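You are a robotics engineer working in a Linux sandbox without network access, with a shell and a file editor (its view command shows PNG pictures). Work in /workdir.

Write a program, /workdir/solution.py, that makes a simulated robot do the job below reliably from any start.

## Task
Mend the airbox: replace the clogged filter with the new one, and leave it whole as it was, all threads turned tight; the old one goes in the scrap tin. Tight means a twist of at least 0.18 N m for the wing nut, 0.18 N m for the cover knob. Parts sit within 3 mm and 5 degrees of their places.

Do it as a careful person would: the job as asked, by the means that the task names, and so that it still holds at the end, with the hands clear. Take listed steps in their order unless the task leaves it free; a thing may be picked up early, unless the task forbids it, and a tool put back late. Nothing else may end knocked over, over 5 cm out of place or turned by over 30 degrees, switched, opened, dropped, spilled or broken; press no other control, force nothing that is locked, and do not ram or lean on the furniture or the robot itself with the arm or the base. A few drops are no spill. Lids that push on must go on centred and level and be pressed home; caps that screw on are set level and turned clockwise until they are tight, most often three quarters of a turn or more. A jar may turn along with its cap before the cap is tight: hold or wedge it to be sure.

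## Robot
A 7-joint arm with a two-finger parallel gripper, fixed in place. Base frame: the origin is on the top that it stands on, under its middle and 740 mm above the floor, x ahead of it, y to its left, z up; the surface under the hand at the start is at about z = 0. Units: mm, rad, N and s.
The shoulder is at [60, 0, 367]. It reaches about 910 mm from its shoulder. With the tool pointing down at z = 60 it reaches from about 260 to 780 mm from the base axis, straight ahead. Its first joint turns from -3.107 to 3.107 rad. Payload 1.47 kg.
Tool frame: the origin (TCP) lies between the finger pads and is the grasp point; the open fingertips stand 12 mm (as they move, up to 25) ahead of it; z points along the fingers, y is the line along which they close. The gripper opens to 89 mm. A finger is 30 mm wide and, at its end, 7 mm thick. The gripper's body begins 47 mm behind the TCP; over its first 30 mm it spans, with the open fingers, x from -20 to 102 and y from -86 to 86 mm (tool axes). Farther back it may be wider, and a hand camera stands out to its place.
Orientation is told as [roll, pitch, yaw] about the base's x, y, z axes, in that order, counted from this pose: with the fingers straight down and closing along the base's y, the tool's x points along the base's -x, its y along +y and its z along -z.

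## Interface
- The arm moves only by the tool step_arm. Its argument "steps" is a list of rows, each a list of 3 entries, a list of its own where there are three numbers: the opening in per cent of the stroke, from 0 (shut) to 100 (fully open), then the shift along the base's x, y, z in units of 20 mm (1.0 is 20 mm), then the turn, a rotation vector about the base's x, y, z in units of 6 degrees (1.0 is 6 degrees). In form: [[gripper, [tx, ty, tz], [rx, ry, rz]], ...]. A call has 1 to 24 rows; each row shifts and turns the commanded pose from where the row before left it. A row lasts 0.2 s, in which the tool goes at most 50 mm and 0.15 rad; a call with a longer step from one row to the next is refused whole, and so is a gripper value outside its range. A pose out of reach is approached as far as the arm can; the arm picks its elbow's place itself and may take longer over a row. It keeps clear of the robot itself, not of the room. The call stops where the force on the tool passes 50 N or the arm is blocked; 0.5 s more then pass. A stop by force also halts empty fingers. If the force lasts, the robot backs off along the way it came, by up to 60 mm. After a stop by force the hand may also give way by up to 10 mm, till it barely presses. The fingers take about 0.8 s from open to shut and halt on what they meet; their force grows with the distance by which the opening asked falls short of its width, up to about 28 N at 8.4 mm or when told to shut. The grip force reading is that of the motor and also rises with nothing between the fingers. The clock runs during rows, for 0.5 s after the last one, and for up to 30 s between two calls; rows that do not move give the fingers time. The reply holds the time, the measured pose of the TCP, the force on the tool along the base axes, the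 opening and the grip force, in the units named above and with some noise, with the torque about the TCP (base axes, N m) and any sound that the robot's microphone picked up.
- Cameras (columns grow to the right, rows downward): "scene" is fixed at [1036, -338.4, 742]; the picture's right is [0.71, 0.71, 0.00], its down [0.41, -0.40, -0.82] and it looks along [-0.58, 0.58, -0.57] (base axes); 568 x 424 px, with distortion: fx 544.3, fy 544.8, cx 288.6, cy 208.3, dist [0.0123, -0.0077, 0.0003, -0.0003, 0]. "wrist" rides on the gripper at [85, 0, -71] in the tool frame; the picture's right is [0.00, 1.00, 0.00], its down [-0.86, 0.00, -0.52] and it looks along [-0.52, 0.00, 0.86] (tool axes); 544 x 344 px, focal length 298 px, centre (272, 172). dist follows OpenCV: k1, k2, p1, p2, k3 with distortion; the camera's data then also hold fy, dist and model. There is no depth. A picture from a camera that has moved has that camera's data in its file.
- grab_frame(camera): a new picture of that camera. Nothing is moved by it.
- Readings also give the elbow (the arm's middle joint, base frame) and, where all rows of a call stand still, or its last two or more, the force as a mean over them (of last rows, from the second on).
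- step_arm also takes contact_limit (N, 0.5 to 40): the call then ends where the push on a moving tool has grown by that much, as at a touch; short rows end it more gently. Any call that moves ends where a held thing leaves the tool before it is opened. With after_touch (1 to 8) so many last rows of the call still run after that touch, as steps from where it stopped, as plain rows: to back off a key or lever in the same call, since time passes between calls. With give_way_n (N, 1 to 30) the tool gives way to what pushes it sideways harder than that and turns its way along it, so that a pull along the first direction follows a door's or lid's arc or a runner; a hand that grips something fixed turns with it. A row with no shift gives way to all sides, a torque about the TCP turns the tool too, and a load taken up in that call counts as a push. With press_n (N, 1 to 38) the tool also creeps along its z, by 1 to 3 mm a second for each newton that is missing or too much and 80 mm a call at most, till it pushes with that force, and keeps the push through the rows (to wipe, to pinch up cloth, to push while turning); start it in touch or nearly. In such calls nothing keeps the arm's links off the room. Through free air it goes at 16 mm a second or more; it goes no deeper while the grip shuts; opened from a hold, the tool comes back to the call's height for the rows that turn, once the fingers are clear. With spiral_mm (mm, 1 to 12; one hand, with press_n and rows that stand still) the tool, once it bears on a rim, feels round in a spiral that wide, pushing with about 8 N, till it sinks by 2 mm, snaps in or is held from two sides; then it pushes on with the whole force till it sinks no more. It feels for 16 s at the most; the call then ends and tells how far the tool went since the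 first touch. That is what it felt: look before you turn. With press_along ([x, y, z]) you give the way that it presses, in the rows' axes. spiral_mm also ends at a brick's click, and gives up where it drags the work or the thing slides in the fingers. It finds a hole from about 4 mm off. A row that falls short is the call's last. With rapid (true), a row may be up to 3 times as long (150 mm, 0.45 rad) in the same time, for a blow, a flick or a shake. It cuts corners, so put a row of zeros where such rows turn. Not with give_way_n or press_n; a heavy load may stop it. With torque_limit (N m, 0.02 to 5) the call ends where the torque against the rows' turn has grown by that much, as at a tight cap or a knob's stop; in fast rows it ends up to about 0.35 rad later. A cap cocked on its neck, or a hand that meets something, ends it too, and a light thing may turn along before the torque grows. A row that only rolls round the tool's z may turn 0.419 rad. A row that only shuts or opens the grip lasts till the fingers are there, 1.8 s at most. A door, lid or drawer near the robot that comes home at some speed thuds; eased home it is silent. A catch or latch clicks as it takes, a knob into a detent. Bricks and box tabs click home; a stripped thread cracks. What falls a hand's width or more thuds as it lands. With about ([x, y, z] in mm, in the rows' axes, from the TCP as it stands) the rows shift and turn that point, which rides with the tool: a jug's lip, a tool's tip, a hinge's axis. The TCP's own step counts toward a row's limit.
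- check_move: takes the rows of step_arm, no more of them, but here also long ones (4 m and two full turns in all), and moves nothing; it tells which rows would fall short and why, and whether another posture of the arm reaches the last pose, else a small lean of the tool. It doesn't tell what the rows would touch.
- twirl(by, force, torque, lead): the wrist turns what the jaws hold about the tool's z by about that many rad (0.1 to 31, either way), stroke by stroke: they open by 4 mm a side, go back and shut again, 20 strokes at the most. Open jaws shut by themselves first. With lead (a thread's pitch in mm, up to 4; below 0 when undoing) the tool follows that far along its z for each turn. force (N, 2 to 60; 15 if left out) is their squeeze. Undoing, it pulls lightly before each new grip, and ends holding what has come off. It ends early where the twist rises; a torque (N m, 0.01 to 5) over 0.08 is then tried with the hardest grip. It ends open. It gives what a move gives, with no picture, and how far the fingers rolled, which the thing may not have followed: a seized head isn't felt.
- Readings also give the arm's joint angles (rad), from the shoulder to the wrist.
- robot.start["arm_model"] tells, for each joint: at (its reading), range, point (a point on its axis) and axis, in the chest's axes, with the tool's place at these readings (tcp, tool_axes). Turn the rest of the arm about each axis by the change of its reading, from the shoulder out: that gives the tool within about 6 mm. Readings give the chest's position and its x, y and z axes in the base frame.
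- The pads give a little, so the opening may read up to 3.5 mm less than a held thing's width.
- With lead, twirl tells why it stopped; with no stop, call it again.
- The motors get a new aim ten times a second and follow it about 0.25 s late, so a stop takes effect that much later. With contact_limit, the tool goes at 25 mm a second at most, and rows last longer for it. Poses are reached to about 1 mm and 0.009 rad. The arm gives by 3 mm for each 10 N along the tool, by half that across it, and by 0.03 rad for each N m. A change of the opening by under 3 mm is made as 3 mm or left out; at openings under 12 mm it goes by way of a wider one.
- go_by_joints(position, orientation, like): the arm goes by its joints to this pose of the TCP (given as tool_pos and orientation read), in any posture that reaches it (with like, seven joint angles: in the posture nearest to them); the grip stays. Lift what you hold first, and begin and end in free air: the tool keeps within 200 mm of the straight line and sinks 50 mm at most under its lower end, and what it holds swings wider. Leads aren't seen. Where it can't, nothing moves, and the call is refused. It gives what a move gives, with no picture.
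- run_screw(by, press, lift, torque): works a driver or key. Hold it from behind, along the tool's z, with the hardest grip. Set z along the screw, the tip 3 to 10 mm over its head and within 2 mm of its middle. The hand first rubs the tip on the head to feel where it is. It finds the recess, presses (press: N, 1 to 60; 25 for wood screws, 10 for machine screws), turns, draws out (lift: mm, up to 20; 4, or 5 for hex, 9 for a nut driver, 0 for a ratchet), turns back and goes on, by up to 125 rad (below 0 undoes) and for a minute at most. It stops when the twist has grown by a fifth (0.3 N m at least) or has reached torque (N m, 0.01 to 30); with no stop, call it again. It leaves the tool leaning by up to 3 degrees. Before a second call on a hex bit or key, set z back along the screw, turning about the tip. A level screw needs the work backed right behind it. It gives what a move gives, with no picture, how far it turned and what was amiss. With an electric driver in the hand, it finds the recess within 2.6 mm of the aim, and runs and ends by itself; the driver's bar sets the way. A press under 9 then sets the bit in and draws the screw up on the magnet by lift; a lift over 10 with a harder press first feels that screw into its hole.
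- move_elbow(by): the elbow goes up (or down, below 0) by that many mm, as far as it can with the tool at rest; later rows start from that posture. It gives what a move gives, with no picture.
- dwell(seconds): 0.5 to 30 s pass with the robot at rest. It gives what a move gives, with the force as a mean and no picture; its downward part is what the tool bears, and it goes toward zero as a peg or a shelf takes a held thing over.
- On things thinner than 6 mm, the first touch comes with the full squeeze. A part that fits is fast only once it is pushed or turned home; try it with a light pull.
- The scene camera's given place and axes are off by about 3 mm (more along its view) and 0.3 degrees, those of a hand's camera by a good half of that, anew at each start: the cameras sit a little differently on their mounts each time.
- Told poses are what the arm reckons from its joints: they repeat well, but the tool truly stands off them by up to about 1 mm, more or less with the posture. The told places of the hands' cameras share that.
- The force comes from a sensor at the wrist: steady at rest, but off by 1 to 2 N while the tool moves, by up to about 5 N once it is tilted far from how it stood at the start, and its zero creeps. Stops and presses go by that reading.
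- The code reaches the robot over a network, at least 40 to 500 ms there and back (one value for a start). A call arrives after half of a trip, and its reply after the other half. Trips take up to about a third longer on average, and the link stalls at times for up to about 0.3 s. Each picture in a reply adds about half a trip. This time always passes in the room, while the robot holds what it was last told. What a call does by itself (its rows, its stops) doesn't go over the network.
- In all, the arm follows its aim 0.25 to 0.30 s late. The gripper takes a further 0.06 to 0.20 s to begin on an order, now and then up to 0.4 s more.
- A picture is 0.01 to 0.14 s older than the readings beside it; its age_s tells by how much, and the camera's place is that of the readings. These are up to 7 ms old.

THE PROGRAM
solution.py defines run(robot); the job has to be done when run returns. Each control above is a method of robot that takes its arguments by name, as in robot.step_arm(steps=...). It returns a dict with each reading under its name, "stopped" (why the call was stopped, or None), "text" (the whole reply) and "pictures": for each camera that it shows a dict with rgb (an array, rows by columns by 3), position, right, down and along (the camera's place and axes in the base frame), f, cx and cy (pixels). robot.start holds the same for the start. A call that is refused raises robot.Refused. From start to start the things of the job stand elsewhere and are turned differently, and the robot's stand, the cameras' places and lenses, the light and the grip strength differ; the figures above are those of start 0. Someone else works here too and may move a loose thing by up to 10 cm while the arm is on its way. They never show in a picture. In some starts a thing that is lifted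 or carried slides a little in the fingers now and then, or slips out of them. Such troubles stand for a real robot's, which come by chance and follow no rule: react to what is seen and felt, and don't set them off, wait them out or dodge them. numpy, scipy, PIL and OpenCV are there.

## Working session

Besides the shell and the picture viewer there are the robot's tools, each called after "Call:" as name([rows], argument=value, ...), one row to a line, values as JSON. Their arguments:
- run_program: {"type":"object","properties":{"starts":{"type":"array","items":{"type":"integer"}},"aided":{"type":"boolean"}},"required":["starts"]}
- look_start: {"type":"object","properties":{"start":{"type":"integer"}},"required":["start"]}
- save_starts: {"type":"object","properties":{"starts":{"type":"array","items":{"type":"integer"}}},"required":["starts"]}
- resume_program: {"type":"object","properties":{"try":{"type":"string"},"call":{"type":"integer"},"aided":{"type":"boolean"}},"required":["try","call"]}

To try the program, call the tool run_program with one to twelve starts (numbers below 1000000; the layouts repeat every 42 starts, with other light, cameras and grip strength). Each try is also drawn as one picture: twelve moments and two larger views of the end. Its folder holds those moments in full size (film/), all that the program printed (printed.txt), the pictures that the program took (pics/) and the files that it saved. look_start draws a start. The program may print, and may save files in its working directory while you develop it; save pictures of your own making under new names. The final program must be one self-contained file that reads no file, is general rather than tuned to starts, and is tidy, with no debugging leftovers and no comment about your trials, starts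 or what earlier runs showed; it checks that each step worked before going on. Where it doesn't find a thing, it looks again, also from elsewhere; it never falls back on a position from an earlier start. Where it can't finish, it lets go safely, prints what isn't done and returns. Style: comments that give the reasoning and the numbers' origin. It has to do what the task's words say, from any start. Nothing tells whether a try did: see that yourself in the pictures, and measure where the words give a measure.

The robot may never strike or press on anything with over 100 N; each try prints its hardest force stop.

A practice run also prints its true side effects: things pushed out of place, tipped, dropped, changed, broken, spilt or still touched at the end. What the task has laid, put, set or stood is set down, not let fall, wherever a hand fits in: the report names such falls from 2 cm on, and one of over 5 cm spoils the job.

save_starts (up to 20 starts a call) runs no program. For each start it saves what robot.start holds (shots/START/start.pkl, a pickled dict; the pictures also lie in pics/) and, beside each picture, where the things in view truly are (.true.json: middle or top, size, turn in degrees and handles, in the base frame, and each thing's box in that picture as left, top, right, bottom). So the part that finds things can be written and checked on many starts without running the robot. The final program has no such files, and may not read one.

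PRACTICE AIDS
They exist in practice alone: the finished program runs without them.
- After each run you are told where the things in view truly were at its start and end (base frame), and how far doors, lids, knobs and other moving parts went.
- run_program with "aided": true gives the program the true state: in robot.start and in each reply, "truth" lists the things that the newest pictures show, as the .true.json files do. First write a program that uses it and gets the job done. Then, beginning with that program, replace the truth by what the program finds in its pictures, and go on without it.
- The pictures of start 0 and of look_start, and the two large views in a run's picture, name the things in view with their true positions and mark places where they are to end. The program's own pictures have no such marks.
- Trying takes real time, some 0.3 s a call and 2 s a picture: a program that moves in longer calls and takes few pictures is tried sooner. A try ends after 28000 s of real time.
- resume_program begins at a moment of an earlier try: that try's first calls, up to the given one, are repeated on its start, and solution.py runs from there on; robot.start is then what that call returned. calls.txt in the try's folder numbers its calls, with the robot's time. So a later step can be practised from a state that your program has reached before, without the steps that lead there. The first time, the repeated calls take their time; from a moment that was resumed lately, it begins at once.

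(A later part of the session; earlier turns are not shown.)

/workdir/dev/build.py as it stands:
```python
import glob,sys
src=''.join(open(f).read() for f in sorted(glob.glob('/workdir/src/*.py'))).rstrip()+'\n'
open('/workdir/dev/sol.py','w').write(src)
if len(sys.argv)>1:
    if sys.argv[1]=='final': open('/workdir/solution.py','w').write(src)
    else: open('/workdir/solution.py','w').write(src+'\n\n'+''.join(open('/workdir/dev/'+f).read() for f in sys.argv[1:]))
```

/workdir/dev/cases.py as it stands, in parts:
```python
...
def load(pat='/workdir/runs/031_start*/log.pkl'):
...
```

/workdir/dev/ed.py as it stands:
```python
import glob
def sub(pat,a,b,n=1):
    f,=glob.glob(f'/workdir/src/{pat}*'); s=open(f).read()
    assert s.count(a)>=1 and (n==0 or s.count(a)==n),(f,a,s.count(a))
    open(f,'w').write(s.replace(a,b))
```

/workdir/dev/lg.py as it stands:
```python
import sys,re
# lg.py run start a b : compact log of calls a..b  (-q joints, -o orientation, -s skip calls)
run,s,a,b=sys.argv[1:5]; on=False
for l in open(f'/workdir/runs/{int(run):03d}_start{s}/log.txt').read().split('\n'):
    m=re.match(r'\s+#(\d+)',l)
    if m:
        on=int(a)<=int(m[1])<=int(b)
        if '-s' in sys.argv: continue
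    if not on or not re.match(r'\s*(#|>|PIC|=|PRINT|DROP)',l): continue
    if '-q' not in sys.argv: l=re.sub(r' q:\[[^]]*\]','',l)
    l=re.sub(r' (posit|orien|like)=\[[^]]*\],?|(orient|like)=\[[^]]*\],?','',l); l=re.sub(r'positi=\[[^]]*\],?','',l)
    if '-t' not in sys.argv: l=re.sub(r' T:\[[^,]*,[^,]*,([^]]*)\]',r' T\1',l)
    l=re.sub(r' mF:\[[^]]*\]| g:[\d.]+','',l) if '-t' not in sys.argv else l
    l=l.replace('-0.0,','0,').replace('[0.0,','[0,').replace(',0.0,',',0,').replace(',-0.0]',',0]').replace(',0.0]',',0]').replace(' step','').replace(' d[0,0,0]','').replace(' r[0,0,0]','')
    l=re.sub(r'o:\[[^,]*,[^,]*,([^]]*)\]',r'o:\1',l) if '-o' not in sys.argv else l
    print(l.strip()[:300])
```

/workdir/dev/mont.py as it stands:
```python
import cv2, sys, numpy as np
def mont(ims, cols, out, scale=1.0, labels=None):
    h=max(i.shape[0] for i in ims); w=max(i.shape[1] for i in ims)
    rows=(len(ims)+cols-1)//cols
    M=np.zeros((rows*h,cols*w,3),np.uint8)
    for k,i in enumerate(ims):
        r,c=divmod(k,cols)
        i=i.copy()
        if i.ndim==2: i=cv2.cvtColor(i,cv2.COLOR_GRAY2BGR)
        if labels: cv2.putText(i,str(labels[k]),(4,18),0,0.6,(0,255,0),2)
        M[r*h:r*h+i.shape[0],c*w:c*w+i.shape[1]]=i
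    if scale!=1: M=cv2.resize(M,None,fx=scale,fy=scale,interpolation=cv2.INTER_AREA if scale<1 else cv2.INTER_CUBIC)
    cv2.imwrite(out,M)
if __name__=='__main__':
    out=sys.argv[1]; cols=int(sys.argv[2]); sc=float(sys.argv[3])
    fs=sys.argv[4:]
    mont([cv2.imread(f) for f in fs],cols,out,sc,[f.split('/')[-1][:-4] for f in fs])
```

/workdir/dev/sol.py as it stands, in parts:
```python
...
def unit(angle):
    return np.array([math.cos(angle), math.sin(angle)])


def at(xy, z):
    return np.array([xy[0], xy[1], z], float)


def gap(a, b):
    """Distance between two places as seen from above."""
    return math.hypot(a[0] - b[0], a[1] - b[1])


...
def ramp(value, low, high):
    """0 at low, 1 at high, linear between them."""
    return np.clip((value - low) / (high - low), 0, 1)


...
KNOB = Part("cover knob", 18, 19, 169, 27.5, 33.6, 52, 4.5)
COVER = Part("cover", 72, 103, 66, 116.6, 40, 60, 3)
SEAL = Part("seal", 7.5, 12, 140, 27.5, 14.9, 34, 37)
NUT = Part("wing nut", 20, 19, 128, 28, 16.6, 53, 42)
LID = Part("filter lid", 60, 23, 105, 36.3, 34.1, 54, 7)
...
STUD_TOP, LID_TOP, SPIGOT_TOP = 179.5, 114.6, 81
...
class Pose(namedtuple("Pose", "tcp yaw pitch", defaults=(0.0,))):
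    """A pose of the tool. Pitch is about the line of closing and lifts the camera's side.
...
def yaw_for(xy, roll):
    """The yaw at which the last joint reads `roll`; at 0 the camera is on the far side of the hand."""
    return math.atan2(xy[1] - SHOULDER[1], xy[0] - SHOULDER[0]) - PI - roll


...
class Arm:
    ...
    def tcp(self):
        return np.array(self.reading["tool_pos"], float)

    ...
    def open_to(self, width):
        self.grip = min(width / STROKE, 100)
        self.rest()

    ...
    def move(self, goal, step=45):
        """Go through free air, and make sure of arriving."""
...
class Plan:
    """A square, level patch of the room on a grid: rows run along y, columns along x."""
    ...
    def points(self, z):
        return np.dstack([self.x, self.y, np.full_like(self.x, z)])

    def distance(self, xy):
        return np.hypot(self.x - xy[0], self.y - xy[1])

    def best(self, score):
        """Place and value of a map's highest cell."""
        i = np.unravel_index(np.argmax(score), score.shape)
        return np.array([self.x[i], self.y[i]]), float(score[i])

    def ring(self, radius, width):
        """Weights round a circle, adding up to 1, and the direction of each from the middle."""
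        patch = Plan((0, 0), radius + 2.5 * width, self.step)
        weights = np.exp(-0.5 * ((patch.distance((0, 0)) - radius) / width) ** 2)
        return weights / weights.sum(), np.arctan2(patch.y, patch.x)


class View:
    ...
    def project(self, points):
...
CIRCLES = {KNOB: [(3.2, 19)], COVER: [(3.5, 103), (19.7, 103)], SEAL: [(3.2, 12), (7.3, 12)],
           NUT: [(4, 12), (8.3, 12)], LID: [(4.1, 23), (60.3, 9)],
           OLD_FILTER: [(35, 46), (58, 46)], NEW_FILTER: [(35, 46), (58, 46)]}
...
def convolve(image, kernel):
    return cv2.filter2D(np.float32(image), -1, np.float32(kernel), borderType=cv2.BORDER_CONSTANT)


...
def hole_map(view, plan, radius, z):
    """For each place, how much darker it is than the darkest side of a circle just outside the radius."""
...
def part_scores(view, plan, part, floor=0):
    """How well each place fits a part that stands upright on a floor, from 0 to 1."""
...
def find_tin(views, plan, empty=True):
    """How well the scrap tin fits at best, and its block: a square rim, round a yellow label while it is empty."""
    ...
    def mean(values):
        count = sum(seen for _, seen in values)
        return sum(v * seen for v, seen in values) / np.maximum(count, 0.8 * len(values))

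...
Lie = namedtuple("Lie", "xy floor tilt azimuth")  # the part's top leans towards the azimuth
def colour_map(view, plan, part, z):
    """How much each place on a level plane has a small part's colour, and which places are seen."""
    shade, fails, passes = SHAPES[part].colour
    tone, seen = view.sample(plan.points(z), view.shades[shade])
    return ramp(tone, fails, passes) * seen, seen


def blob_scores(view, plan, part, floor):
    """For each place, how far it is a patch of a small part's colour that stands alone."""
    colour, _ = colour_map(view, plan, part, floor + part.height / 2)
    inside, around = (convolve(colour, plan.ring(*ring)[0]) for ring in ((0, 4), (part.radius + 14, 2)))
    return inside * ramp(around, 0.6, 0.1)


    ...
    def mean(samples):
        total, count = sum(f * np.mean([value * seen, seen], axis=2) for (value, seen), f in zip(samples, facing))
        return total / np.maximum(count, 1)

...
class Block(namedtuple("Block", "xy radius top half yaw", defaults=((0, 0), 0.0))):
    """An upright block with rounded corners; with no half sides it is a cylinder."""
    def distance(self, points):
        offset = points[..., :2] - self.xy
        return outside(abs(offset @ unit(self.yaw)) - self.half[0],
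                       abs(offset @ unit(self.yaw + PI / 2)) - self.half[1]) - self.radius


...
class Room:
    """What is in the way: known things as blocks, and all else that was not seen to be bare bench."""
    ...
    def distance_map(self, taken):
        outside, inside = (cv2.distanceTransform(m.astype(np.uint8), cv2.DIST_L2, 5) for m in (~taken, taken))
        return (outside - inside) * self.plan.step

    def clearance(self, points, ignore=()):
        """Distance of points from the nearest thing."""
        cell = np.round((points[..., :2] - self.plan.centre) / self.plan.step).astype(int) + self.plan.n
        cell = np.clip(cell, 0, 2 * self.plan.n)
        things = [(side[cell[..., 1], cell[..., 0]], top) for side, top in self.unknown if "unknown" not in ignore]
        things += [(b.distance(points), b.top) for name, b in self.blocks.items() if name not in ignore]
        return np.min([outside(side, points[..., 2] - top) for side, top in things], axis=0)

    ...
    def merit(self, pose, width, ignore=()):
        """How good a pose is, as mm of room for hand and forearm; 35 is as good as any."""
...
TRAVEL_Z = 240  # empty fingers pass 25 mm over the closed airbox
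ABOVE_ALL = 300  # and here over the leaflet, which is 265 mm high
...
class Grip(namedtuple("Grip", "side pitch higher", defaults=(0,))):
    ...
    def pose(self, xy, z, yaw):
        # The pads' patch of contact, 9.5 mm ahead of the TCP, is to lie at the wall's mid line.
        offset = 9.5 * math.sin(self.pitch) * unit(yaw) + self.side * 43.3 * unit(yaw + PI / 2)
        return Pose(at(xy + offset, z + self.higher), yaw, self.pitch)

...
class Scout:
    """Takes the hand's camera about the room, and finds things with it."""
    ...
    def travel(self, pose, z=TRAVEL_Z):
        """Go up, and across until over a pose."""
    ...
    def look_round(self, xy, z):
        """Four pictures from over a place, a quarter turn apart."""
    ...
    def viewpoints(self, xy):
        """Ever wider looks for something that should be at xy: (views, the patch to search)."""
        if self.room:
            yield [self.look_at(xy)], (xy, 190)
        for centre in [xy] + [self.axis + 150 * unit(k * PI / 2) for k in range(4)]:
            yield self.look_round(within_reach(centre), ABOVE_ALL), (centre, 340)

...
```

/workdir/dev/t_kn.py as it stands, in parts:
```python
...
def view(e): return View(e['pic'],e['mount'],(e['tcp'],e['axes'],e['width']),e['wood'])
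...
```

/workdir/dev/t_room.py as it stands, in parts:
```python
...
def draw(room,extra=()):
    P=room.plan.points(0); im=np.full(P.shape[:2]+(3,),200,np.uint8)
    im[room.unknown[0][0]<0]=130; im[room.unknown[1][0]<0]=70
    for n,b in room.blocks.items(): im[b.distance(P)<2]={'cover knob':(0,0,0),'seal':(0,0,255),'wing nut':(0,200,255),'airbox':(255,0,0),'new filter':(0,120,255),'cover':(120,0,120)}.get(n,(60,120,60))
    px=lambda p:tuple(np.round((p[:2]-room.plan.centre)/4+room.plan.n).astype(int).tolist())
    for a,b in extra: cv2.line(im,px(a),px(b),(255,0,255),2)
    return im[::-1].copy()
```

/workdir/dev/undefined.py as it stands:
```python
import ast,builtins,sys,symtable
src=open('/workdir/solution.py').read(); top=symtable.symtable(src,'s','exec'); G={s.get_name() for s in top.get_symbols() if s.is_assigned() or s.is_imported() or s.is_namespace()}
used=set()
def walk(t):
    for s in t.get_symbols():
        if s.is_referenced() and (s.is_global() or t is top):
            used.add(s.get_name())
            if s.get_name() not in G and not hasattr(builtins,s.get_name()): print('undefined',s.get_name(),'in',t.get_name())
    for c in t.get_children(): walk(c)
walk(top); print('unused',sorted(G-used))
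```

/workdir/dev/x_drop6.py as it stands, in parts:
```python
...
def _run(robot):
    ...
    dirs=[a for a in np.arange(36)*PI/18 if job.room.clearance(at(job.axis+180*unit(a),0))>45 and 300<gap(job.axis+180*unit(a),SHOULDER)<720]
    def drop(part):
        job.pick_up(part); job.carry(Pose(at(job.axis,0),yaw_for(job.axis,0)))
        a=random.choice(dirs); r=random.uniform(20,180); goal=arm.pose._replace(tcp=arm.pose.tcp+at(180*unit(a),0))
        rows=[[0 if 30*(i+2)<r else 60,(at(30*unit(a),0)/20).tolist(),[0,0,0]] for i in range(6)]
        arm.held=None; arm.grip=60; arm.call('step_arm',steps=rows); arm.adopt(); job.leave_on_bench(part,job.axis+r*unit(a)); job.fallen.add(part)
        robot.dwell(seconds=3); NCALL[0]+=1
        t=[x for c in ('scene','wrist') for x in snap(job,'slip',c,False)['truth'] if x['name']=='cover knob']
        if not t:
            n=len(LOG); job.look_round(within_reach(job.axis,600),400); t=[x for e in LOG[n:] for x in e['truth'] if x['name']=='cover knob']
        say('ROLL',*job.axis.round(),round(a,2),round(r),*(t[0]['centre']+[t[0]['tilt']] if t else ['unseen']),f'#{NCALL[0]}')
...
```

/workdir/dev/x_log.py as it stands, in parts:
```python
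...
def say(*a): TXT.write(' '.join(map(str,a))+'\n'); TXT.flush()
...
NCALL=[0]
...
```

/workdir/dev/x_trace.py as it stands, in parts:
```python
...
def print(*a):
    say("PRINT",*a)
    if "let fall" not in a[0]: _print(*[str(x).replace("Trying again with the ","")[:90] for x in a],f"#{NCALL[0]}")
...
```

```bash
cd /workdir/dev && cat > t_kn4.py <<'EOF'
from t_kn import *
from t_room import rooms
from multiprocessing import Pool
cv2.setNumThreads(1)
def job(s):
    L=[e for e in pickle.load(open(f'/workdir/runs/043_start{s}/log.pkl','rb')) if 'mount' in e]
    last=L[-1]; hi=[view(dict(e,mount=last['mount'],wood=last['wood'])) for e in L if 'survey/look_round' in e['tag'] and e['tcp'][2]>350][-4:]
    axis=last['axis']; tin=find_tin(hi,Plan(axis,430,2))[1]; f=[x for e in L[:8] for x in e['truth'] if x['name']=='new filter'][0]
    room=Room(axis,hi,{'airbox':Block(axis,78,169),'tin':tin,'f':Block(np.array(f['centre'][:2]),58,46)}); room.unknown=room.unknown[:1]
    G=[];i=0;out=[]
    while i<len(L)-3:
        if 'search_fallen/viewpoints/look_at' in L[i]['tag']: G.append(L[i:i+1]); i+=1
        elif 'search_fallen/viewpoints/look_round' in L[i]['tag']: G.append(L[i:i+4]); i+=4
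        else: i+=1
    for E in G[:9]:
        V=[view(e) for e in E]; plan=Plan(E[0]['tcp'],340 if len(E)>1 else 190,1); t=[x for e in E for x in e['truth'] if x['name']=='cover knob' and x['centre'][2]<30]
        S=np.array([np.maximum(blob_scores(v,plan,KNOB,0),part_scores(v,plan,KNOB,0)) for v in V]); cl=room.clearance(plan.points(0))
        old=cv2.dilate(np.max([blob_scores(v,plan,KNOB,0) for v in hi],axis=0).astype(np.float32),np.ones((21,21)))
        near=plan.distance(t[0]['centre'])<20 if t else plan.x>1e9; r=[]
        for m in (S.max(0)*(cl>0),S.max(0)*(cl>8),S.max(0)*(cl>14),S.max(0)*(cl>8)*(old<.3)):
            r.append(f"{(m*near).max():.2f}/{(m*~near).max():.2f}")
        xy,b=plan.best(S.max(0)*(cl>8)*~near)
        out.append(f"{s} n{len(E)} {' '.join(r)}"+(f" false at {xy.round()} r{gap(xy,axis):.0f} tin{tin.distance(xy):.0f}" if b>.45 else ''))
    return '\n'.join(o for o in out if 'false' in o or ' 0.00/' not in o)
print('\n'.join(Pool(2).map(job,[0,1,3,6,7,9,12,15,16,21,24,29])))
EOF
OMP_NUM_THREADS=1 python3 t_kn4.py
```

```text
0 n1 1.00/0.76 1.00/0.76 1.00/0.76 1.00/0.51 false at [399. 285.] r92 tin211
0 n1 1.00/0.23 1.00/0.23 1.00/0.23 1.00/0.23
0 n4 0.00/0.93 0.00/0.78 0.00/0.52 0.00/0.52 false at [740. 132.] r282 tin8
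0 n4 0.00/0.71 0.00/0.68 0.00/0.68 0.00/0.68 false at [384.  92.] r176 tin209
0 n4 0.00/0.87 0.00/0.77 0.00/0.77 0.00/0.77 false at [445. 722.] r484 tin456
0 n4 0.00/0.95 0.00/0.88 0.00/0.86 0.00/0.88 false at [364. 243.] r115 tin233
1 n4 0.00/0.67 0.00/0.61 0.00/0.49 0.00/0.50 false at [  99. -824.] r271 tin8
1 n1 0.00/0.87 0.00/0.72 0.00/0.29 0.00/0.16 false at [ 106. -829.] r270 tin8
1 n4 0.00/0.96 0.00/0.85 0.00/0.85 0.00/0.85 false at [ 335. -492.] r146 tin248
1 n4 0.00/0.95 0.00/0.88 0.00/0.88 0.00/0.88 false at [ 623. -342.] r441 tin531
3 n4 0.00/0.71 0.00/0.66 0.00/0.51 0.00/0.27 false at [787. 229.] r313 tin8
3 n4 0.00/0.81 0.00/0.66 0.00/0.48 0.00/0.66 false at [445. 211.] r86 tin186
3 n4 0.00/0.72 0.00/0.64 0.00/0.64 0.00/0.64 false at [391. 662.] r383 tin377
3 n4 1.00/0.73 0.92/0.46 0.76/0.46 0.92/0.46 false at [663. 200.] r204 tin35
3 n1 1.00/0.17 1.00/0.17 1.00/0.17 1.00/0.17
3 n1 1.00/0.28 1.00/0.28 1.00/0.28 1.00/0.28
3 n4 0.00/0.88 0.00/0.69 0.00/0.58 0.00/0.56 false at [544. 233.] r86 tin85
6 n1 1.00/0.66 1.00/0.47 1.00/0.47 1.00/0.47 false at [ 168. -614.] r149 tin123
6 n1 0.99/0.54 0.99/0.54 0.99/0.54 0.99/0.54 false at [ -14. -480.] r309 tin328
6 n1 1.00/0.41 1.00/0.41 1.00/0.41 1.00/0.41
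6 n1 1.00/0.25 1.00/0.25 1.00/0.25 1.00/0.25
6 n1 0.00/0.76 0.00/0.60 0.00/0.60 0.00/0.60 false at [ 136. -417.] r191 tin318
6 n4 0.00/0.92 0.00/0.58 0.00/0.55 0.00/0.55 false at [ 373. -835.] r316 tin8
6 n4 0.00/1.00 0.00/0.87 0.00/0.55 0.00/0.87 false at [ 298. -616.] r87 tin73
6 n1 0.00/0.69 0.00/0.53 0.00/0.53 0.00/0.53 false at [ 432. -538.] r141 tin181
7 n1 0.00/0.81 0.00/0.64 0.00/0.50 0.00/0.64 false at [231. 447.] r86 tin147
7 n4 0.00/0.79 0.00/0.60 0.00/0.49 0.00/0.49 false at [471. 636.] r326 tin8
7 n4 0.00/0.94 0.00/0.59 0.00/0.43 0.00/0.52 false at [470. 638.] r326 tin8
7 n4 0.00/0.87 0.00/0.74 0.00/0.74 0.00/0.74 false at [ 42. 463.] r136 tin291
7 n4 0.00/0.77 0.00/0.77 0.00/0.77 0.00/0.77 false at [225. 640.] r143 tin40
7 n4 0.00/0.92 0.00/0.91 0.00/0.89 0.00/0.91 false at [268. 489.] r100 tin93
7 n1 0.00/0.60 0.00/0.54 0.00/0.42 0.00/0.54 false at [270. 630.] r157 tin8
7 n4 0.00/0.79 0.00/0.68 0.00/0.55 0.00/0.55 false at [472. 634.] r327 tin8
7 n4 0.00/0.92 0.00/0.59 0.00/0.41 0.00/0.49 false at [468. 640.] r325 tin8
9 n4 0.00/0.98 0.00/0.68 0.00/0.65 0.00/0.65 false at [692. 174.] r288 tin8
9 n4 0.00/0.86 0.00/0.58 0.00/0.48 0.00/0.58 false at [409. 375.] r86 tin189
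9 n4 0.00/1.00 0.00/0.97 0.00/0.75 0.00/0.75 false at [694. 177.] r288 tin8
9 n4 0.00/0.56 0.00/0.46 0.00/0.44 0.00/0.46 false at [613. 205.] r202 tin8
9 n4 0.00/0.94 0.00/0.94 0.00/0.94 0.00/0.94 false at [335. 262.] r99 tin222
9 n1 0.00/0.50 0.00/0.50 0.00/0.50 0.00/0.50 false at [351. 425.] r155 tin265
9 n4 0.00/0.94 0.00/0.66 0.00/0.32 0.00/0.30 false at [694. 176.] r288 tin8
9 n4 0.00/0.87 0.00/0.71 0.00/0.57 0.00/0.71 false at [393. 213.] r86 tin169
12 n1 0.00/0.79 0.00/0.57 0.00/0.57 0.00/0.57 false at [264. 171.] r135 tin259
12 n4 0.00/0.90 0.00/0.78 0.00/0.48 0.00/0.48 false at [682. 135.] r320 tin8
12 n4 0.00/0.76 0.00/0.67 0.00/0.61 0.00/0.67 false at [347. 161.] r86 tin175
12 n4 0.00/0.96 0.00/0.88 0.00/0.75 0.00/0.80 false at [709. 245.] r330 tin8
12 n4 0.00/0.90 0.00/0.90 0.00/0.90 0.00/0.90 false at [332. 156.] r97 tin191
12 n4 0.00/1.00 0.00/0.94 0.00/0.90 0.00/0.90 false at [681. 130.] r321 tin8
12 n1 0.00/0.48 0.00/0.48 0.00/0.48 0.00/0.48 false at [296. 375.] r159 tin275
12 n4 0.00/0.75 0.00/0.62 0.00/0.47 0.00/0.49 false at [678. 119.] r322 tin8
12 n4 0.00/0.77 0.00/0.62 0.00/0.58 0.00/0.62 false at [346. 161.] r86 tin177
15 n1 0.00/0.86 0.00/0.51 0.00/0.33 0.00/0.33 false at [436. 478.] r220 tin8
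15 n4 1.00/0.76 1.00/0.70 1.00/0.70 1.00/0.70 false at [-113.  332.] r431 tin533
15 n1 1.00/0.40 1.00/0.20 1.00/0.20 1.00/0.20
15 n1 0.99/0.62 0.99/0.40 0.99/0.16 0.99/0.17
15 n1 1.00/0.60 1.00/0.32 1.00/0.19 1.00/0.19
15 n1 1.00/0.72 1.00/0.33 1.00/0.28 1.00/0.29
15 n1 1.00/0.83 1.00/0.70 1.00/0.70 1.00/0.70 false at [142. 525.] r112 tin217
15 n1 1.00/0.62 1.00/0.39 1.00/0.17 1.00/0.18
15 n1 1.00/0.62 1.00/0.37 1.00/0.19 1.00/0.19
16 n1 1.00/0.59 1.00/0.59 1.00/0.59 1.00/0.59 false at [317. 381.] r145 tin223
16 n1 1.00/0.33 1.00/0.33 1.00/0.33 1.00/0.33
16 n1 1.00/0.99 1.00/0.78 1.00/0.28 1.00/0.28 false at [694. 209.] r276 tin9
16 n1 0.20/0.38 0.11/0.36 0.07/0.34 0.11/0.36
16 n4 0.91/0.75 0.91/0.61 0.87/0.50 0.91/0.50 false at [694. 312.] r264 tin9
16 n1 0.19/0.60 0.18/0.45 0.16/0.37 0.18/0.45 false at [311. 219.] r139 tin225
16 n4 0.98/0.94 0.98/0.76 0.96/0.76 0.98/0.76 false at [327. 717.] r439 tin436
16 n1 0.17/0.58 0.17/0.44 0.17/0.39 0.17/0.44
16 n4 0.97/0.97 0.97/0.77 0.93/0.77 0.97/0.77 false at [328. 719.] r440 tin438
21 n1 0.00/0.81 0.00/0.72 0.00/0.72 0.00/0.72 false at [341. -86.] r134 tin261
21 n4 0.00/0.91 0.00/0.74 0.00/0.63 0.00/0.63 false at [ 752. -178.] r301 tin8
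21 n4 0.00/0.95 0.00/0.73 0.00/0.73 0.00/0.73 false at [429.  63.] r134 tin251
21 n4 0.00/0.84 0.00/0.75 0.00/0.62 0.00/0.75 false at [596. -83.] r124 tin33
21 n4 0.00/0.84 0.00/0.69 0.00/0.65 0.00/0.65 false at [  35. -154.] r447 tin536
21 n4 0.00/0.99 0.00/0.80 0.00/0.51 0.00/0.51 false at [ 716. -288.] r331 tin8
21 n1 0.00/0.56 0.00/0.56 0.00/0.56 0.00/0.56 false at [617. -99.] r148 tin17
21 n4 0.00/0.94 0.00/0.76 0.00/0.56 0.00/0.56 false at [ 752. -180.] r302 tin8
21 n4 0.00/0.97 0.00/0.78 0.00/0.78 0.00/0.78 false at [430.  66.] r137 tin252
24 n1 0.00/0.56 0.00/0.56 0.00/0.54 0.00/0.56 false at [446. 420.] r183 tin226
24 n4 0.00/0.87 0.00/0.78 0.00/0.72 0.00/0.66 false at [434. 616.] r378 tin378
24 n1 0.00/0.55 0.00/0.55 0.00/0.55 0.00/0.55 false at [438. 420.] r184 tin233
24 n4 0.00/0.84 0.00/0.73 0.00/0.54 0.00/0.73 false at [751. 379.] r304 tin115
24 n4 0.00/0.71 0.00/0.62 0.00/0.52 0.00/0.62 false at [523. 165.] r86 tin67
24 n4 0.00/0.88 0.00/0.88 0.00/0.88 0.00/0.86 false at [428. 629.] r392 tin393
24 n1 0.00/0.59 0.00/0.59 0.00/0.59 0.00/0.59 false at [438. 420.] r185 tin233
24 n4 0.00/0.76 0.00/0.59 0.00/0.52 0.00/0.42 false at [740. 110.] r291 tin8
24 n4 0.00/0.71 0.00/0.64 0.00/0.53 0.00/0.64 false at [522. 165.] r86 tin68
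29 n1 0.00/0.82 0.00/0.82 0.00/0.82 0.00/0.82 false at [296. 123.] r145 tin256
29 n4 0.00/0.87 0.00/0.70 0.00/0.53 0.00/0.53 false at [666. 369.] r313 tin8
29 n4 0.00/0.87 0.00/0.66 0.00/0.50 0.00/0.66 false at [348. 160.] r86 tin196
29 n4 0.00/0.98 0.00/0.91 0.00/0.54 0.00/0.62 false at [669. 354.] r310 tin8
29 n4 0.00/0.91 0.00/0.91 0.00/0.91 0.00/0.91 false at [331. 164.] r91 tin212
29 n4 0.00/0.97 0.00/0.90 0.00/0.87 0.00/0.90 false at [284. 222.] r99 tin246
29 n1 0.00/0.67 0.00/0.67 0.00/0.50 0.00/0.67 false at [514. 351.] r173 tin8
29 n4 0.00/0.76 0.00/0.72 0.00/0.54 0.00/0.44 false at [693. 240.] r312 tin8
29 n4 0.00/0.82 0.00/0.73 0.00/0.59 0.00/0.73 false at [346. 161.] r86 tin197
```

```bash
cd /workdir/dev && python3 - <<'EOF'
s=open('t_kn4.py').read()
a=s.index("        S=np.array"); 
s=s[:a]+'''        cl=room.clearance(plan.points(0)); near=plan.distance(t[0]['centre'])<25 if t else plan.x>1e9; r=[]
        Cs=[colour_map(v,plan,KNOB,9.5) for v in V]
        for sg,R,lo,hi_ in ((4,32,.6,.1),(6.7,32,.6,.1),(6.7,32,.4,.1),(6.7,27,.5,.1),(8,27,.5,.1)):
            S=np.array([convolve(c,plan.ring(0,sg)[0])*ramp(convolve(np.maximum(c,~sn),plan.ring(R,2)[0]),lo,hi_) for c,sn in Cs]).max(0)*(cl>6)
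            r.append(((S*near).max() if t else np.nan,(S*~near).max()))
        out.append(r)
    return out
R=np.array(sum(Pool(2).map(job,[0,1,3,6,7,9,12,15,16,21,24,29]),[]))
np.set_printoptions(precision=2,linewidth=200)
for k in range(R.shape[1]):
    t=R[:,k,0]; print(k,'true',np.sort(t[t>.25])[:10],'false',np.sort(R[:,k,1])[::-1][[0,1,2,3,5,10,20,40]])
'''
open('t_kn5.py','w').write(s)
EOF
OMP_NUM_THREADS=1 python3 t_kn5.py
```

```text
0 true [0.91 0.93 0.96 0.97 0.98 0.99 0.99 1.   1.   1.  ] false [0.88 0.84 0.83 0.83 0.82 0.8  0.75 0.69]
1 true [0.73 0.8  0.82 0.84 0.85 0.85 0.89 0.94 0.94 0.94] false [0.82 0.78 0.78 0.75 0.73 0.68 0.63 0.56]
2 true [0.73 0.79 0.8  0.84 0.85 0.85 0.89 0.94 0.94 0.94] false [0.74 0.67 0.66 0.65 0.64 0.61 0.55 0.45]
3 true [0.64 0.73 0.8  0.84 0.85 0.85 0.89 0.94 0.94 0.94] false [0.81 0.68 0.65 0.64 0.62 0.57 0.52 0.46]
4 true [0.58 0.63 0.7  0.72 0.75 0.76 0.82 0.85 0.86 0.86] false [0.72 0.62 0.59 0.59 0.55 0.53 0.48 0.42]
```

```bash
cd /workdir/dev && cat > t_kn6.py <<'EOF'
from t_kn import *
from multiprocessing import Pool
cv2.setNumThreads(1)
TN={KNOB:'cover knob',SEAL:'stud seal',NUT:'wing nut'}
def job(f):
    L=[e for e in pickle.load(open(f,'rb')) if 'mount' in e]; out=[]
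    for e in L:
        if 'search_fallen/viewpoints/look_at' not in e['tag']: continue
        v=view(e)
        for p in (SEAL,NUT,KNOB):
            t=[x for x in e['truth'] if x['name']==TN[p] and (x['centre'][2]<25 or 115<x['centre'][2]<132 and gap(x['centre'],e['axis'])>20)]
            if not t: continue
            t=t[0]; fl=0 if t['centre'][2]<25 else LID_TOP; u=v.project(np.array(t['centre']))
            if not(20<u[0]<524 and 20<u[1]<324) or v.clear[int(u[1]),int(u[0])]<1: continue
            plan=Plan(t['centre'],70,1); near=plan.distance(t['centre'])<20; c,sn=colour_map(v,plan,p,fl+p.height/2)
            new=convolve(c,plan.ring(0,max(4,p.width/5))[0])*ramp(convolve(np.maximum(c,~sn),plan.ring(p.radius+14,2)[0]),.4,.1)
            new2=convolve(c,plan.ring(0,p.width/5)[0])*ramp(convolve(c,plan.ring(p.radius+14,2)[0]),.4,.1)
            out.append((p.name,t['tilt']>5,*[(m*near).max() for m in (blob_scores(v,plan,p,fl),new,new2)]))
    return out
R=sum(Pool(2).map(job,sorted(glob.glob('/workdir/runs/03[23]_start*/log.pkl'))),[])
np.set_printoptions(precision=2,linewidth=200)
for p in TN:
    A=np.array([r[2:] for r in R if r[0]==p.name and r[1]]); print(p.name,len(A)); print(A[np.argsort(A[:,2])][:14].T)
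EOF
OMP_NUM_THREADS=1 python3 t_kn6.py
```

```text
cover knob 37
[[0.62 0.84 0.98 0.93 0.91 0.99 0.99 0.97 0.99 0.99 0.98 0.99 0.99 0.99]
 [0.39 0.69 0.8  0.8  0.8  0.8  0.81 0.81 0.81 0.82 0.82 0.82 0.82 0.83]
 [0.39 0.69 0.8  0.8  0.8  0.8  0.81 0.81 0.81 0.82 0.82 0.82 0.82 0.83]]
seal 39
[[0.85 0.85 0.86 0.86 0.86 0.89 0.89 0.89 0.89 0.89 0.89 0.9  0.89 0.89]
 [0.85 0.85 0.86 0.86 0.86 0.89 0.89 0.89 0.89 0.89 0.89 0.9  0.89 0.89]
 [0.92 0.97 0.97 0.97 0.98 0.99 0.99 0.99 0.99 0.99 0.99 0.99 0.99 0.99]]
wing nut 11
[[0.48 0.5  0.72 0.79 0.79 0.83 0.85 0.89 0.9  0.94 0.98]
 [0.48 0.5  0.72 0.78 0.79 0.83 0.85 0.89 0.9  0.94 0.98]
 [0.55 0.57 0.79 0.83 0.87 0.9  0.91 0.94 0.95 0.97 1.  ]]
```

```bash
cd /workdir && cat > /tmp/e4.py <<'EOF'
import sys; sys.path.insert(0,'/workdir/dev')
from ed import sub
sub('12','STUD_TOP, LID_TOP, SPIGOT_TOP = 179.5, 114.6, 81','STUD_TOP, COVER_SHOULDER, LID_TOP, SPIGOT_TOP = 179.5, 156.5, 114.6, 81')
sub('35','''    colour, _ = colour_map(view, plan, part, floor + part.height / 2)
    inside, around = (convolve(colour, plan.ring(*ring)[0]) for ring in ((0, 4), (part.radius + 14, 2)))
    return inside * ramp(around, 0.6, 0.1)
''','''    colour, seen = colour_map(view, plan, part, floor + part.height / 2)
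    inside = convolve(colour, plan.ring(0, part.width / 5)[0])
    around = convolve(np.maximum(colour, ~seen), plan.ring(part.radius + 14, 2)[0])
    # Dark corners abound, and reach 0.67; so the knob's patch has to be a clear one.
    return (inside * ramp(around, 0.4, 0.1)) ** (2 if part is KNOB else 1)
''')
sub('40','''AIRBOX = ["airbox", "stud"]  # its two blocks
''','''AIRBOX = ["airbox", "stud"]  # its two blocks
UNKNOWN = ["low", "tall"]  # the two maps of all other things
''')
sub('40','''        self.unknown = [(self.distance_map(~free), 25), (self.distance_map(wide | far), 270)]''',
 '''        self.unknown = {"low": (self.distance_map(~free), 25), "tall": (self.distance_map(wide | far), 270)}''')
sub('40','''        things = [(side[cell[..., 1], cell[..., 0]], top) for side, top in self.unknown if "unknown" not in ignore]
''','''        things = [(side[cell[..., 1], cell[..., 0]], top)
                  for name, (side, top) in self.unknown.items() if name not in ignore]
''')
sub('40','for more in (["unknown"], []))','for more in (UNKNOWN, []))')
sub('50','''        """Go up, and across until over a pose."""
        arm = self.arm
''','''        """Go up, and across until over a pose; higher if the fingertips would pass near something tall."""
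        arm = self.arm
        tips = np.linspace(at(arm.tcp, z - 25), at(pose.tcp, z - 25), 12)[3:]
        if self.room and self.room.clearance(tips, self.room.blocks).min() < 30:
            z = max(z, ABOVE_ALL)
''')
sub('50','''            high = Pose(at(centre, max(TRAVEL_Z, floor + 80)), yaw_for(centre, roll))
            self.travel(high, high.tcp[2])
            self.arm.open_to(89)
            # The camera's axis meets the tool's 69 mm ahead of the TCP.
            lower = map(high.at_height, np.arange(floor + 80, high.tcp[2], 40))
            self.arm.move(next((pose for pose in lower if self.room.merit(pose, 89) > 10), high))
''','''            self.travel(Pose(at(centre, 0), yaw_for(centre, roll)), max(TRAVEL_Z, floor + 80))
            self.arm.open_to(89)
            # The camera's axis meets the tool's 69 mm ahead of the TCP.
            high = self.arm.pose
            lower = map(high.at_height, np.arange(floor + 80, high.tcp[2], 40))
            self.arm.move(next((pose for pose in lower if self.room.merit(pose, 89) > 10), high))
''')
sub('50','''        # The nut and the seal are carried over the lid, and may also lodge on the stud's end.
        perches, tried = () if part is KNOB else ((STUD_TOP - 7, 10), (LID_TOP, LID.radius)), []
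        for views, patch in self.viewpoints(self.room.blocks[part.name].xy):
            plan = Plan(*patch, 1)
            floors = [(0, self.room.clearance(plan.points(0), [part.name]) > 0)]
''','''        start, tried = self.room.blocks[part.name].xy, []
        lie = part is KNOB and gap(start, self.axis) < 2 * COVER.radius and self.search_cover()
        if lie:
            return lie
        # The nut and the seal are carried over the lid, and may also lodge on the stud's end.
        perches = () if part is KNOB else ((STUD_TOP - 7, 10), (LID_TOP, LID.radius))
        for views, patch in self.viewpoints(start):
            plan = Plan(*patch, 1)
            floors = [(0, self.room.clearance(plan.points(0), [part.name, "tall"]) > 3)]
''')
sub('50','''    def search_askew(self, part):''','''    def search_cover(self):
        """The knob's lie on the cover's shoulder, if it is there. Both are the same grey, so only its hole shows."""
        (radius, height), = CIRCLES[KNOB]
        plan, views = Plan(self.axis, 75, 1), self.look_round(self.axis, ABOVE_ALL)
        # If the knob is tilted, the views differ by 2 mm. The hole gives 1.4 or more, bare cover 0.2.
        holes = [cv2.dilate(hole_map(view, plan, radius, COVER_SHOULDER + height), np.ones((5, 5))) for view in views]
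        xy, depth = plan.best(np.mean(holes, axis=0) * (abs(plan.distance(self.axis) - 45) < 20))
        return Lie(xy, COVER_SHOULDER, 0, 0) if depth > 0.5 else None

    def search_askew(self, part):''')
EOF
python3 /tmp/e4.py; sed -i 's/room.unknown\[0\]\[0\]/room.unknown["low"][0]/; s/room.unknown\[1\]\[0\]/room.unknown["tall"][0]/' dev/t_room.py
cat >> dev/x_trace.py <<'EOF'
_tv=Scout.travel
def _travel(self,pose,z=TRAVEL_Z):
    _tv(self,pose,z)
    if self.arm.pose.tcp[2]>z+10: say('HIGH',[f.name for f in traceback.extract_stack()[-5:-1] if f.name!='g'],pose.tcp.round().tolist(),f'#{NCALL[0]}')
Scout.travel=_travel
EOF
python3 dev/build.py x_log.py x_trace.py x_drop6.py && python3 dev/undefined.py; grep -h "^LIE\|^ROLL\|PRINT" runs/043_start24/log.txt | head -3;  python3 dev/lg.py 43 24 120 135 | cut -c1-200 | tail
```

```text
unused ['STK']
ROLL 481.0 241.0 2.44 60 441.0 264.0 174.0 90 #91
LIE cover knob [447.0, 421.0] 0 -> None true ([441.0, 264.0, 174.0], 90) #116
PRINT Trying again with the cover knob: the hand has met something.
>>>> look_closely #130
#131 180 n8 g100 d[-5.4,314.9,-59.9] r[0,0,0.73]  p:[434.2,593.5,243.1] o:2.147 F:[3.0,-5.8,4.5] T-0.25 w:88.8
#132 180 n2 g100  p:[434.2,593.7,243.0] o:2.147 T-0.25 w:88.8
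#133 181 n1 g100 d[-4.7,0.8,-3.0] r[-0.01,0.01,0.01]  p:[432.8,593.6,243.3] o:2.146 F:[5.3,-7.3,8.1] T-0.35 w:88.8
#134 182 n2 g100  p:[432.6,593.7,243.2] o:2.146 T-0.35 w:88.8
PRINT Trying again with the cover knob: the hand has met something.
> take_off cover knob #134
>> sight cover knob #134
>>> stand_up cover knob #134
#135 185 n8 g100 d[27.3,-357.5,-3.2] r[0,0.01,-0.05]  p:[451.9,237.8,233.7] o:2.119 F:[0.1,0.1,0] T0.0 w:88.8
```

```bash
cd /workdir && python3 - <<'EOF'
s=open('dev/x_drop6.py').read()
a=s.index('    dirs=['); b=s.index('    def drop')
s=s[:a]+"    w=job.spots[KNOB]-job.axis; dirs=[math.atan2(w[1],w[0])]\n"+s[b:]
s=s.replace('TRIES=5','TRIES=3').replace('random.uniform(20,180)','random.uniform(25,240)').replace('for i in range(6)]','for i in range(6)]+[[60,[0,0,0],[0,0,0]]]').replace('job.axis+r*unit(a)','job.axis+min(r,180)*unit(a)')
open('dev/x_drop6.py','w').write(s)
EOF
python3 dev/build.py x_log.py x_trace.py x_drop6.py && python3 dev/undefined.py
```

```text
unused ['STK']
```

Call:
run_program(starts=[2,4,5,8,10,13,17,18,20,22,25,27], aided=true)

```text
start 2: the program ran to its end; ended at 1048 s after 781 calls; force stops 0; side effects: none; picture: runs/044_start2/film.png
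truly, at the start (base frame, mm): new filter middle [304.0, 142.0, 23.0], turned 132.0 degrees; airbox cover middle [480.0, 240.0, 117.0], turned 0.0 degrees; cover knob middle [480.0, 240.0, 178.0], turned 0.0 degrees; air scrap top [688.0, 250.0, 4.0], turned 11.0 degrees
truly, at the end (base frame, mm): new filter middle [302.0, 143.0, 23.0], turned 132.0 degrees; airbox cover middle [480.0, 240.0, 117.0], turned 0.0 degrees; cover knob middle [384.0, 166.0, 10.0], turned 105.0 degrees; air scrap top [688.0, 250.0, 4.0], turned 11.0 degrees; leaflet middle [523.0, 472.0, 133.0], turned -5.0 degrees; scrap tin middle [688.0, 250.0, 14.0], turned 11.0 degrees
cover knob: it slipped out of the fingers. #215
cover knob: it slipped out of the fingers. #254
cover knob: it slipped out of the fingers. #573
cover knob: something is in the hand's way. #684
cover knob: something is in the hand's way. #730
lost 2 something is in the hand's way #778

start 4: the program ran to its end; ended at 1212 s after 854 calls; force stops 0; side effects: none; picture: runs/044_start4/film.png
truly, at the start (base frame, mm): new filter middle [250.0, 249.0, 23.0], turned 149.0 degrees; airbox cover middle [430.0, 240.0, 117.0], turned 0.0 degrees; cover knob middle [430.0, 240.0, 178.0], turned 0.0 degrees; air scrap top [637.0, 239.0, 4.0], turned -22.0 degrees
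truly, at the end (base frame, mm): new filter middle [250.0, 249.0, 23.0], turned 149.0 degrees; airbox cover middle [430.0, 240.0, 117.0], turned 0.0 degrees; cover knob middle [512.0, 62.0, 10.0], turned 71.0 degrees; air scrap top [637.0, 239.0, 4.0], turned -22.0 degrees; scrap tin middle [637.0, 239.0, 14.0], turned -22.0 degrees; leaflet middle [452.0, 472.0, 133.0], turned 1.0 degrees

start 5: the program ran to its end; ended at 285 s after 193 calls; force stops 0; side effects: none; picture: runs/044_start5/film.png
truly, at the start (base frame, mm): new filter middle [275.0, 377.0, 23.0], turned -6.0 degrees; airbox cover middle [430.0, 290.0, 117.0], turned 0.0 degrees; cover knob middle [430.0, 290.0, 178.0], turned 0.0 degrees; air scrap top [530.0, 159.0, 4.0], turned 16.0 degrees; scrap tin middle [530.0, 159.0, 14.0], turned 16.0 degrees
truly, at the end (base frame, mm): new filter middle [275.0, 377.0, 23.0], turned -6.0 degrees; airbox cover middle [430.0, 290.0, 117.0], turned 0.0 degrees; cover knob middle [418.0, 444.0, 10.0], turned 80.0 degrees; air scrap top [530.0, 159.0, 4.0], turned 16.0 degrees; leaflet middle [590.0, 572.0, 133.0], turned 2.0 degrees; scrap tin middle [530.0, 159.0, 14.0], turned 16.0 degrees
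cover knob: something is in the hand's way. #124
cover knob: something is in the hand's way. #157
lost 0 the fallen cover knob was missed #193

start 8: the program ran to its end; ended at 685 s after 560 calls; force stops 0; side effects: air knob on the floor; picture: runs/044_start8/film.png
truly, at the start (base frame, mm): new filter middle [306.0, 186.0, 23.0], turned 4.0 degrees; airbox cover middle [480.0, 240.0, 117.0], turned 0.0 degrees; cover knob middle [480.0, 240.0, 178.0], turned 0.0 degrees; air scrap top [653.0, 231.0, 4.0], turned -9.0 degrees
truly, at the end (base frame, mm): new filter middle [306.0, 186.0, 23.0], turned 4.0 degrees; airbox cover middle [479.0, 239.0, 117.0], turned 0.0 degrees; air scrap top [653.0, 231.0, 4.0], turned -9.0 degrees; leaflet middle [545.0, 445.0, 133.0], turned 4.0 degrees; scrap tin middle [653.0, 231.0, 14.0], turned -9.0 degrees; rocker arm middle [780.0, 48.0, 7.0], turned -12.0 degrees
cover knob: the cover knob was not found. #414
cover knob: the cover knob was missed. #425
lost 2 the cover knob was not found #560

start 10: the program ran to its end; ended at 1094 s after 724 calls; force stops 0; side effects: none; picture: runs/044_start10/film.png
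truly, at the start (base frame, mm): new filter middle [28.0, 355.0, 23.0], turned -115.0 degrees; airbox cover middle [99.0, 509.0, 117.0], turned 45.0 degrees; cover knob middle [99.0, 509.0, 178.0], turned 45.0 degrees; air scrap top [277.0, 637.0, 4.0], turned 44.0 degrees; leaflet middle [44.0, 808.0, 133.0], turned 47.0 degrees
truly, at the end (base frame, mm): new filter middle [27.0, 354.0, 23.0], turned -114.0 degrees; airbox cover middle [100.0, 510.0, 117.0], turned 45.0 degrees; cover knob middle [31.0, 426.0, 17.0], turned 46.0 degrees; air scrap top [278.0, 637.0, 4.0], turned 44.0 degrees; scrap tin middle [278.0, 637.0, 14.0], turned 44.0 degrees; leaflet middle [44.0, 808.0, 133.0], turned 47.0 degrees
cover knob: something is in the hand's way. #636
cover knob: something is in the hand's way. #680
lost 3 something is in the hand's way #724

start 13: the program ran to its end; ended at 1208 s after 867 calls; force stops 0; side effects: none; picture: runs/044_start13/film.png
truly, at the start (base frame, mm): new filter middle [269.0, 189.0, 23.0], turned 109.0 degrees; airbox cover middle [430.0, 290.0, 117.0], turned 0.0 degrees; cover knob middle [430.0, 290.0, 178.0], turned 0.0 degrees; air scrap top [617.0, 279.0, 4.0], turned 6.0 degrees; leaflet middle [502.0, 523.0, 133.0], turned -9.0 degrees; scrap tin middle [617.0, 279.0, 14.0], turned 6.0 degrees
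truly, at the end (base frame, mm): new filter middle [269.0, 189.0, 23.0], turned 109.0 degrees; airbox cover middle [430.0, 289.0, 117.0], turned 0.0 degrees; cover knob middle [359.0, 280.0, 14.0], turned -156.0 degrees; air scrap top [617.0, 279.0, 4.0], turned 6.0 degrees; scrap tin middle [617.0, 279.0, 14.0], turned 6.0 degrees; rocker arm middle [730.0, 98.0, 7.0], turned -12.0 degrees; leaflet middle [502.0, 523.0, 133.0], turned -9.0 degrees
cover knob: the cover knob was not found. #766
cover knob: the cover knob was missed. #777
lost 5 the cover knob was not found #867

start 17: the program ran to its end; ended at 308 s after 232 calls; force stops 0; side effects: none; picture: runs/044_start17/film.png
truly, at the start (base frame, mm): new filter middle [333.0, 183.0, 23.0], turned 1.0 degrees; airbox cover middle [480.0, 290.0, 117.0], turned 0.0 degrees; cover knob middle [480.0, 290.0, 178.0], turned 0.0 degrees; air scrap top [683.0, 276.0, 4.0], turned 26.0 degrees
truly, at the end (base frame, mm): new filter middle [333.0, 183.0, 23.0], turned 2.0 degrees; airbox cover middle [478.0, 289.0, 121.0], turned 1.0 degrees; cover knob middle [383.0, 241.0, 10.0], turned 135.0 degrees; air scrap top [683.0, 276.0, 4.0], turned 26.0 degrees; leaflet middle [524.0, 503.0, 133.0], turned 1.0 degrees; scrap tin middle [683.0, 276.0, 14.0], turned 26.0 degrees; vent plug middle [45.0, 258.0, 9.0], turned 0.0 degrees
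cover knob: something is in the hand's way. #139
cover knob: something is in the hand's way. #186
lost 0 something is in the hand's way #232

start 18: the program ran to its end; ended at 228 s after 143 calls; force stops 1, the hardest at 51 N; side effects: none; picture: runs/044_start18/film.png
truly, at the start (base frame, mm): new filter middle [186.0, -423.0, 23.0], turned 39.0 degrees; airbox cover middle [290.0, -530.0, 117.0], turned -90.0 degrees; cover knob middle [290.0, -530.0, 178.0], turned -90.0 degrees; air scrap top [255.0, -741.0, 4.0], turned -112.0 degrees; leaflet middle [521.0, -552.0, 133.0], turned -95.0 degrees; gear cover middle [345.0, 0.0, 23.0], turned -90.0 degrees
truly, at the end (base frame, mm): new filter middle [186.0, -423.0, 23.0], turned 39.0 degrees; airbox cover middle [290.0, -530.0, 117.0], turned -90.0 degrees; air scrap top [255.0, -741.0, 4.0], turned -112.0 degrees; leaflet middle [521.0, -552.0, 133.0], turned -95.0 degrees
cover knob: the hand has met something. #142
lost 0 the arm was stopped: stopped in row 4: the force on the tool passed its limit at 51 N (the #143

start 20: the program ran to its end; ended at 572 s after 456 calls; force stops 0; side effects: air knob on the floor; picture: runs/044_start20/film.png
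truly, at the start (base frame, mm): new filter middle [197.0, 188.0, 23.0], turned 133.0 degrees; airbox cover middle [330.0, 290.0, 117.0], turned 0.0 degrees; cover knob middle [330.0, 290.0, 178.0], turned 0.0 degrees; air scrap top [452.0, 140.0, 4.0], turned -33.0 degrees; leaflet middle [367.0, 542.0, 133.0], turned -1.0 degrees
truly, at the end (base frame, mm): new filter middle [197.0, 188.0, 23.0], turned 133.0 degrees; airbox cover middle [330.0, 290.0, 117.0], turned 0.0 degrees; air scrap top [452.0, 140.0, 4.0], turned -33.0 degrees; scrap tin middle [452.0, 140.0, 14.0], turned -33.0 degrees; rocker arm middle [630.0, 98.0, 7.0], turned -12.0 degrees; leaflet middle [367.0, 543.0, 133.0], turned -1.0 degrees
cover knob: the cover knob was not found. #359
cover knob: the cover knob was missed. #369
lost 1 the cover knob was not found #456

start 22: the program ran to its end; ended at 1041 s after 619 calls; force stops 0; side effects: air knob on the floor; picture: runs/044_start22/film.png
truly, at the start (base frame, mm): new filter middle [288.0, 80.0, 23.0], turned -105.0 degrees; airbox cover middle [480.0, 240.0, 117.0], turned 0.0 degrees; cover knob middle [480.0, 240.0, 178.0], turned 0.0 degrees; air scrap top [723.0, 189.0, 4.0], turned 15.0 degrees
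truly, at the end (base frame, mm): new filter middle [288.0, 80.0, 23.0], turned -105.0 degrees; airbox cover middle [480.0, 240.0, 117.0], turned 0.0 degrees; air scrap top [723.0, 189.0, 4.0], turned 15.0 degrees; scrap tin middle [723.0, 189.0, 14.0], turned 15.0 degrees; rocker arm middle [780.0, 48.0, 7.0], turned -12.0 degrees; leaflet middle [557.0, 481.0, 133.0], turned -11.0 degrees
cover knob: it slipped out of the fingers. #191
cover knob: the cover knob was not found. #518
cover knob: the cover knob was missed. #528
lost 2 the cover knob was not found #618

start 25: the program ran to its end; ended at 451 s after 337 calls; force stops 0; side effects: air knob on the floor; picture: runs/044_start25/film.png
truly, at the start (base frame, mm): new filter middle [60.0, 396.0, 23.0], turned -77.0 degrees; airbox cover middle [170.0, 580.0, 117.0], turned 45.0 degrees; cover knob middle [170.0, 580.0, 178.0], turned 45.0 degrees; air scrap top [303.0, 696.0, 4.0], turned 39.0 degrees
truly, at the end (base frame, mm): new filter middle [60.0, 396.0, 23.0], turned -77.0 degrees; airbox cover middle [170.0, 580.0, 117.0], turned 45.0 degrees; air scrap top [303.0, 696.0, 4.0], turned 39.0 degrees; scrap tin middle [303.0, 696.0, 14.0], turned 39.0 degrees; vent plug middle [-115.0, 250.0, 9.0], turned 45.0 degrees; flange nut middle [-78.0, 205.0, 6.0], turned 45.0 degrees
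cover knob: the cover knob was not found. #214
cover knob: the cover knob was missed. #222
lost 0 the cover knob was not found #337

start 27: the program ran to its end; ended at 1384 s after 888 calls; force stops 0; side effects: none; picture: runs/044_start27/film.png
truly, at the start (base frame, mm): new filter middle [233.0, 45.0, 23.0], turned 121.0 degrees; airbox cover middle [403.0, -63.0, 117.0], turned -45.0 degrees; cover knob middle [403.0, -63.0, 178.0], turned -45.0 degrees; air scrap top [543.0, -219.0, 4.0], turned -48.0 degrees
truly, at the end (base frame, mm): new filter middle [233.0, 45.0, 23.0], turned 121.0 degrees; airbox cover middle [403.0, -63.0, 117.0], turned -45.0 degrees; cover knob middle [319.0, -342.0, 10.0], turned -37.0 degrees; air scrap top [543.0, -219.0, 4.0], turned -48.0 degrees; scrap tin middle [543.0, -219.0, 14.0], turned -48.0 degrees
cover knob: it slipped out of the fingers. #128
```

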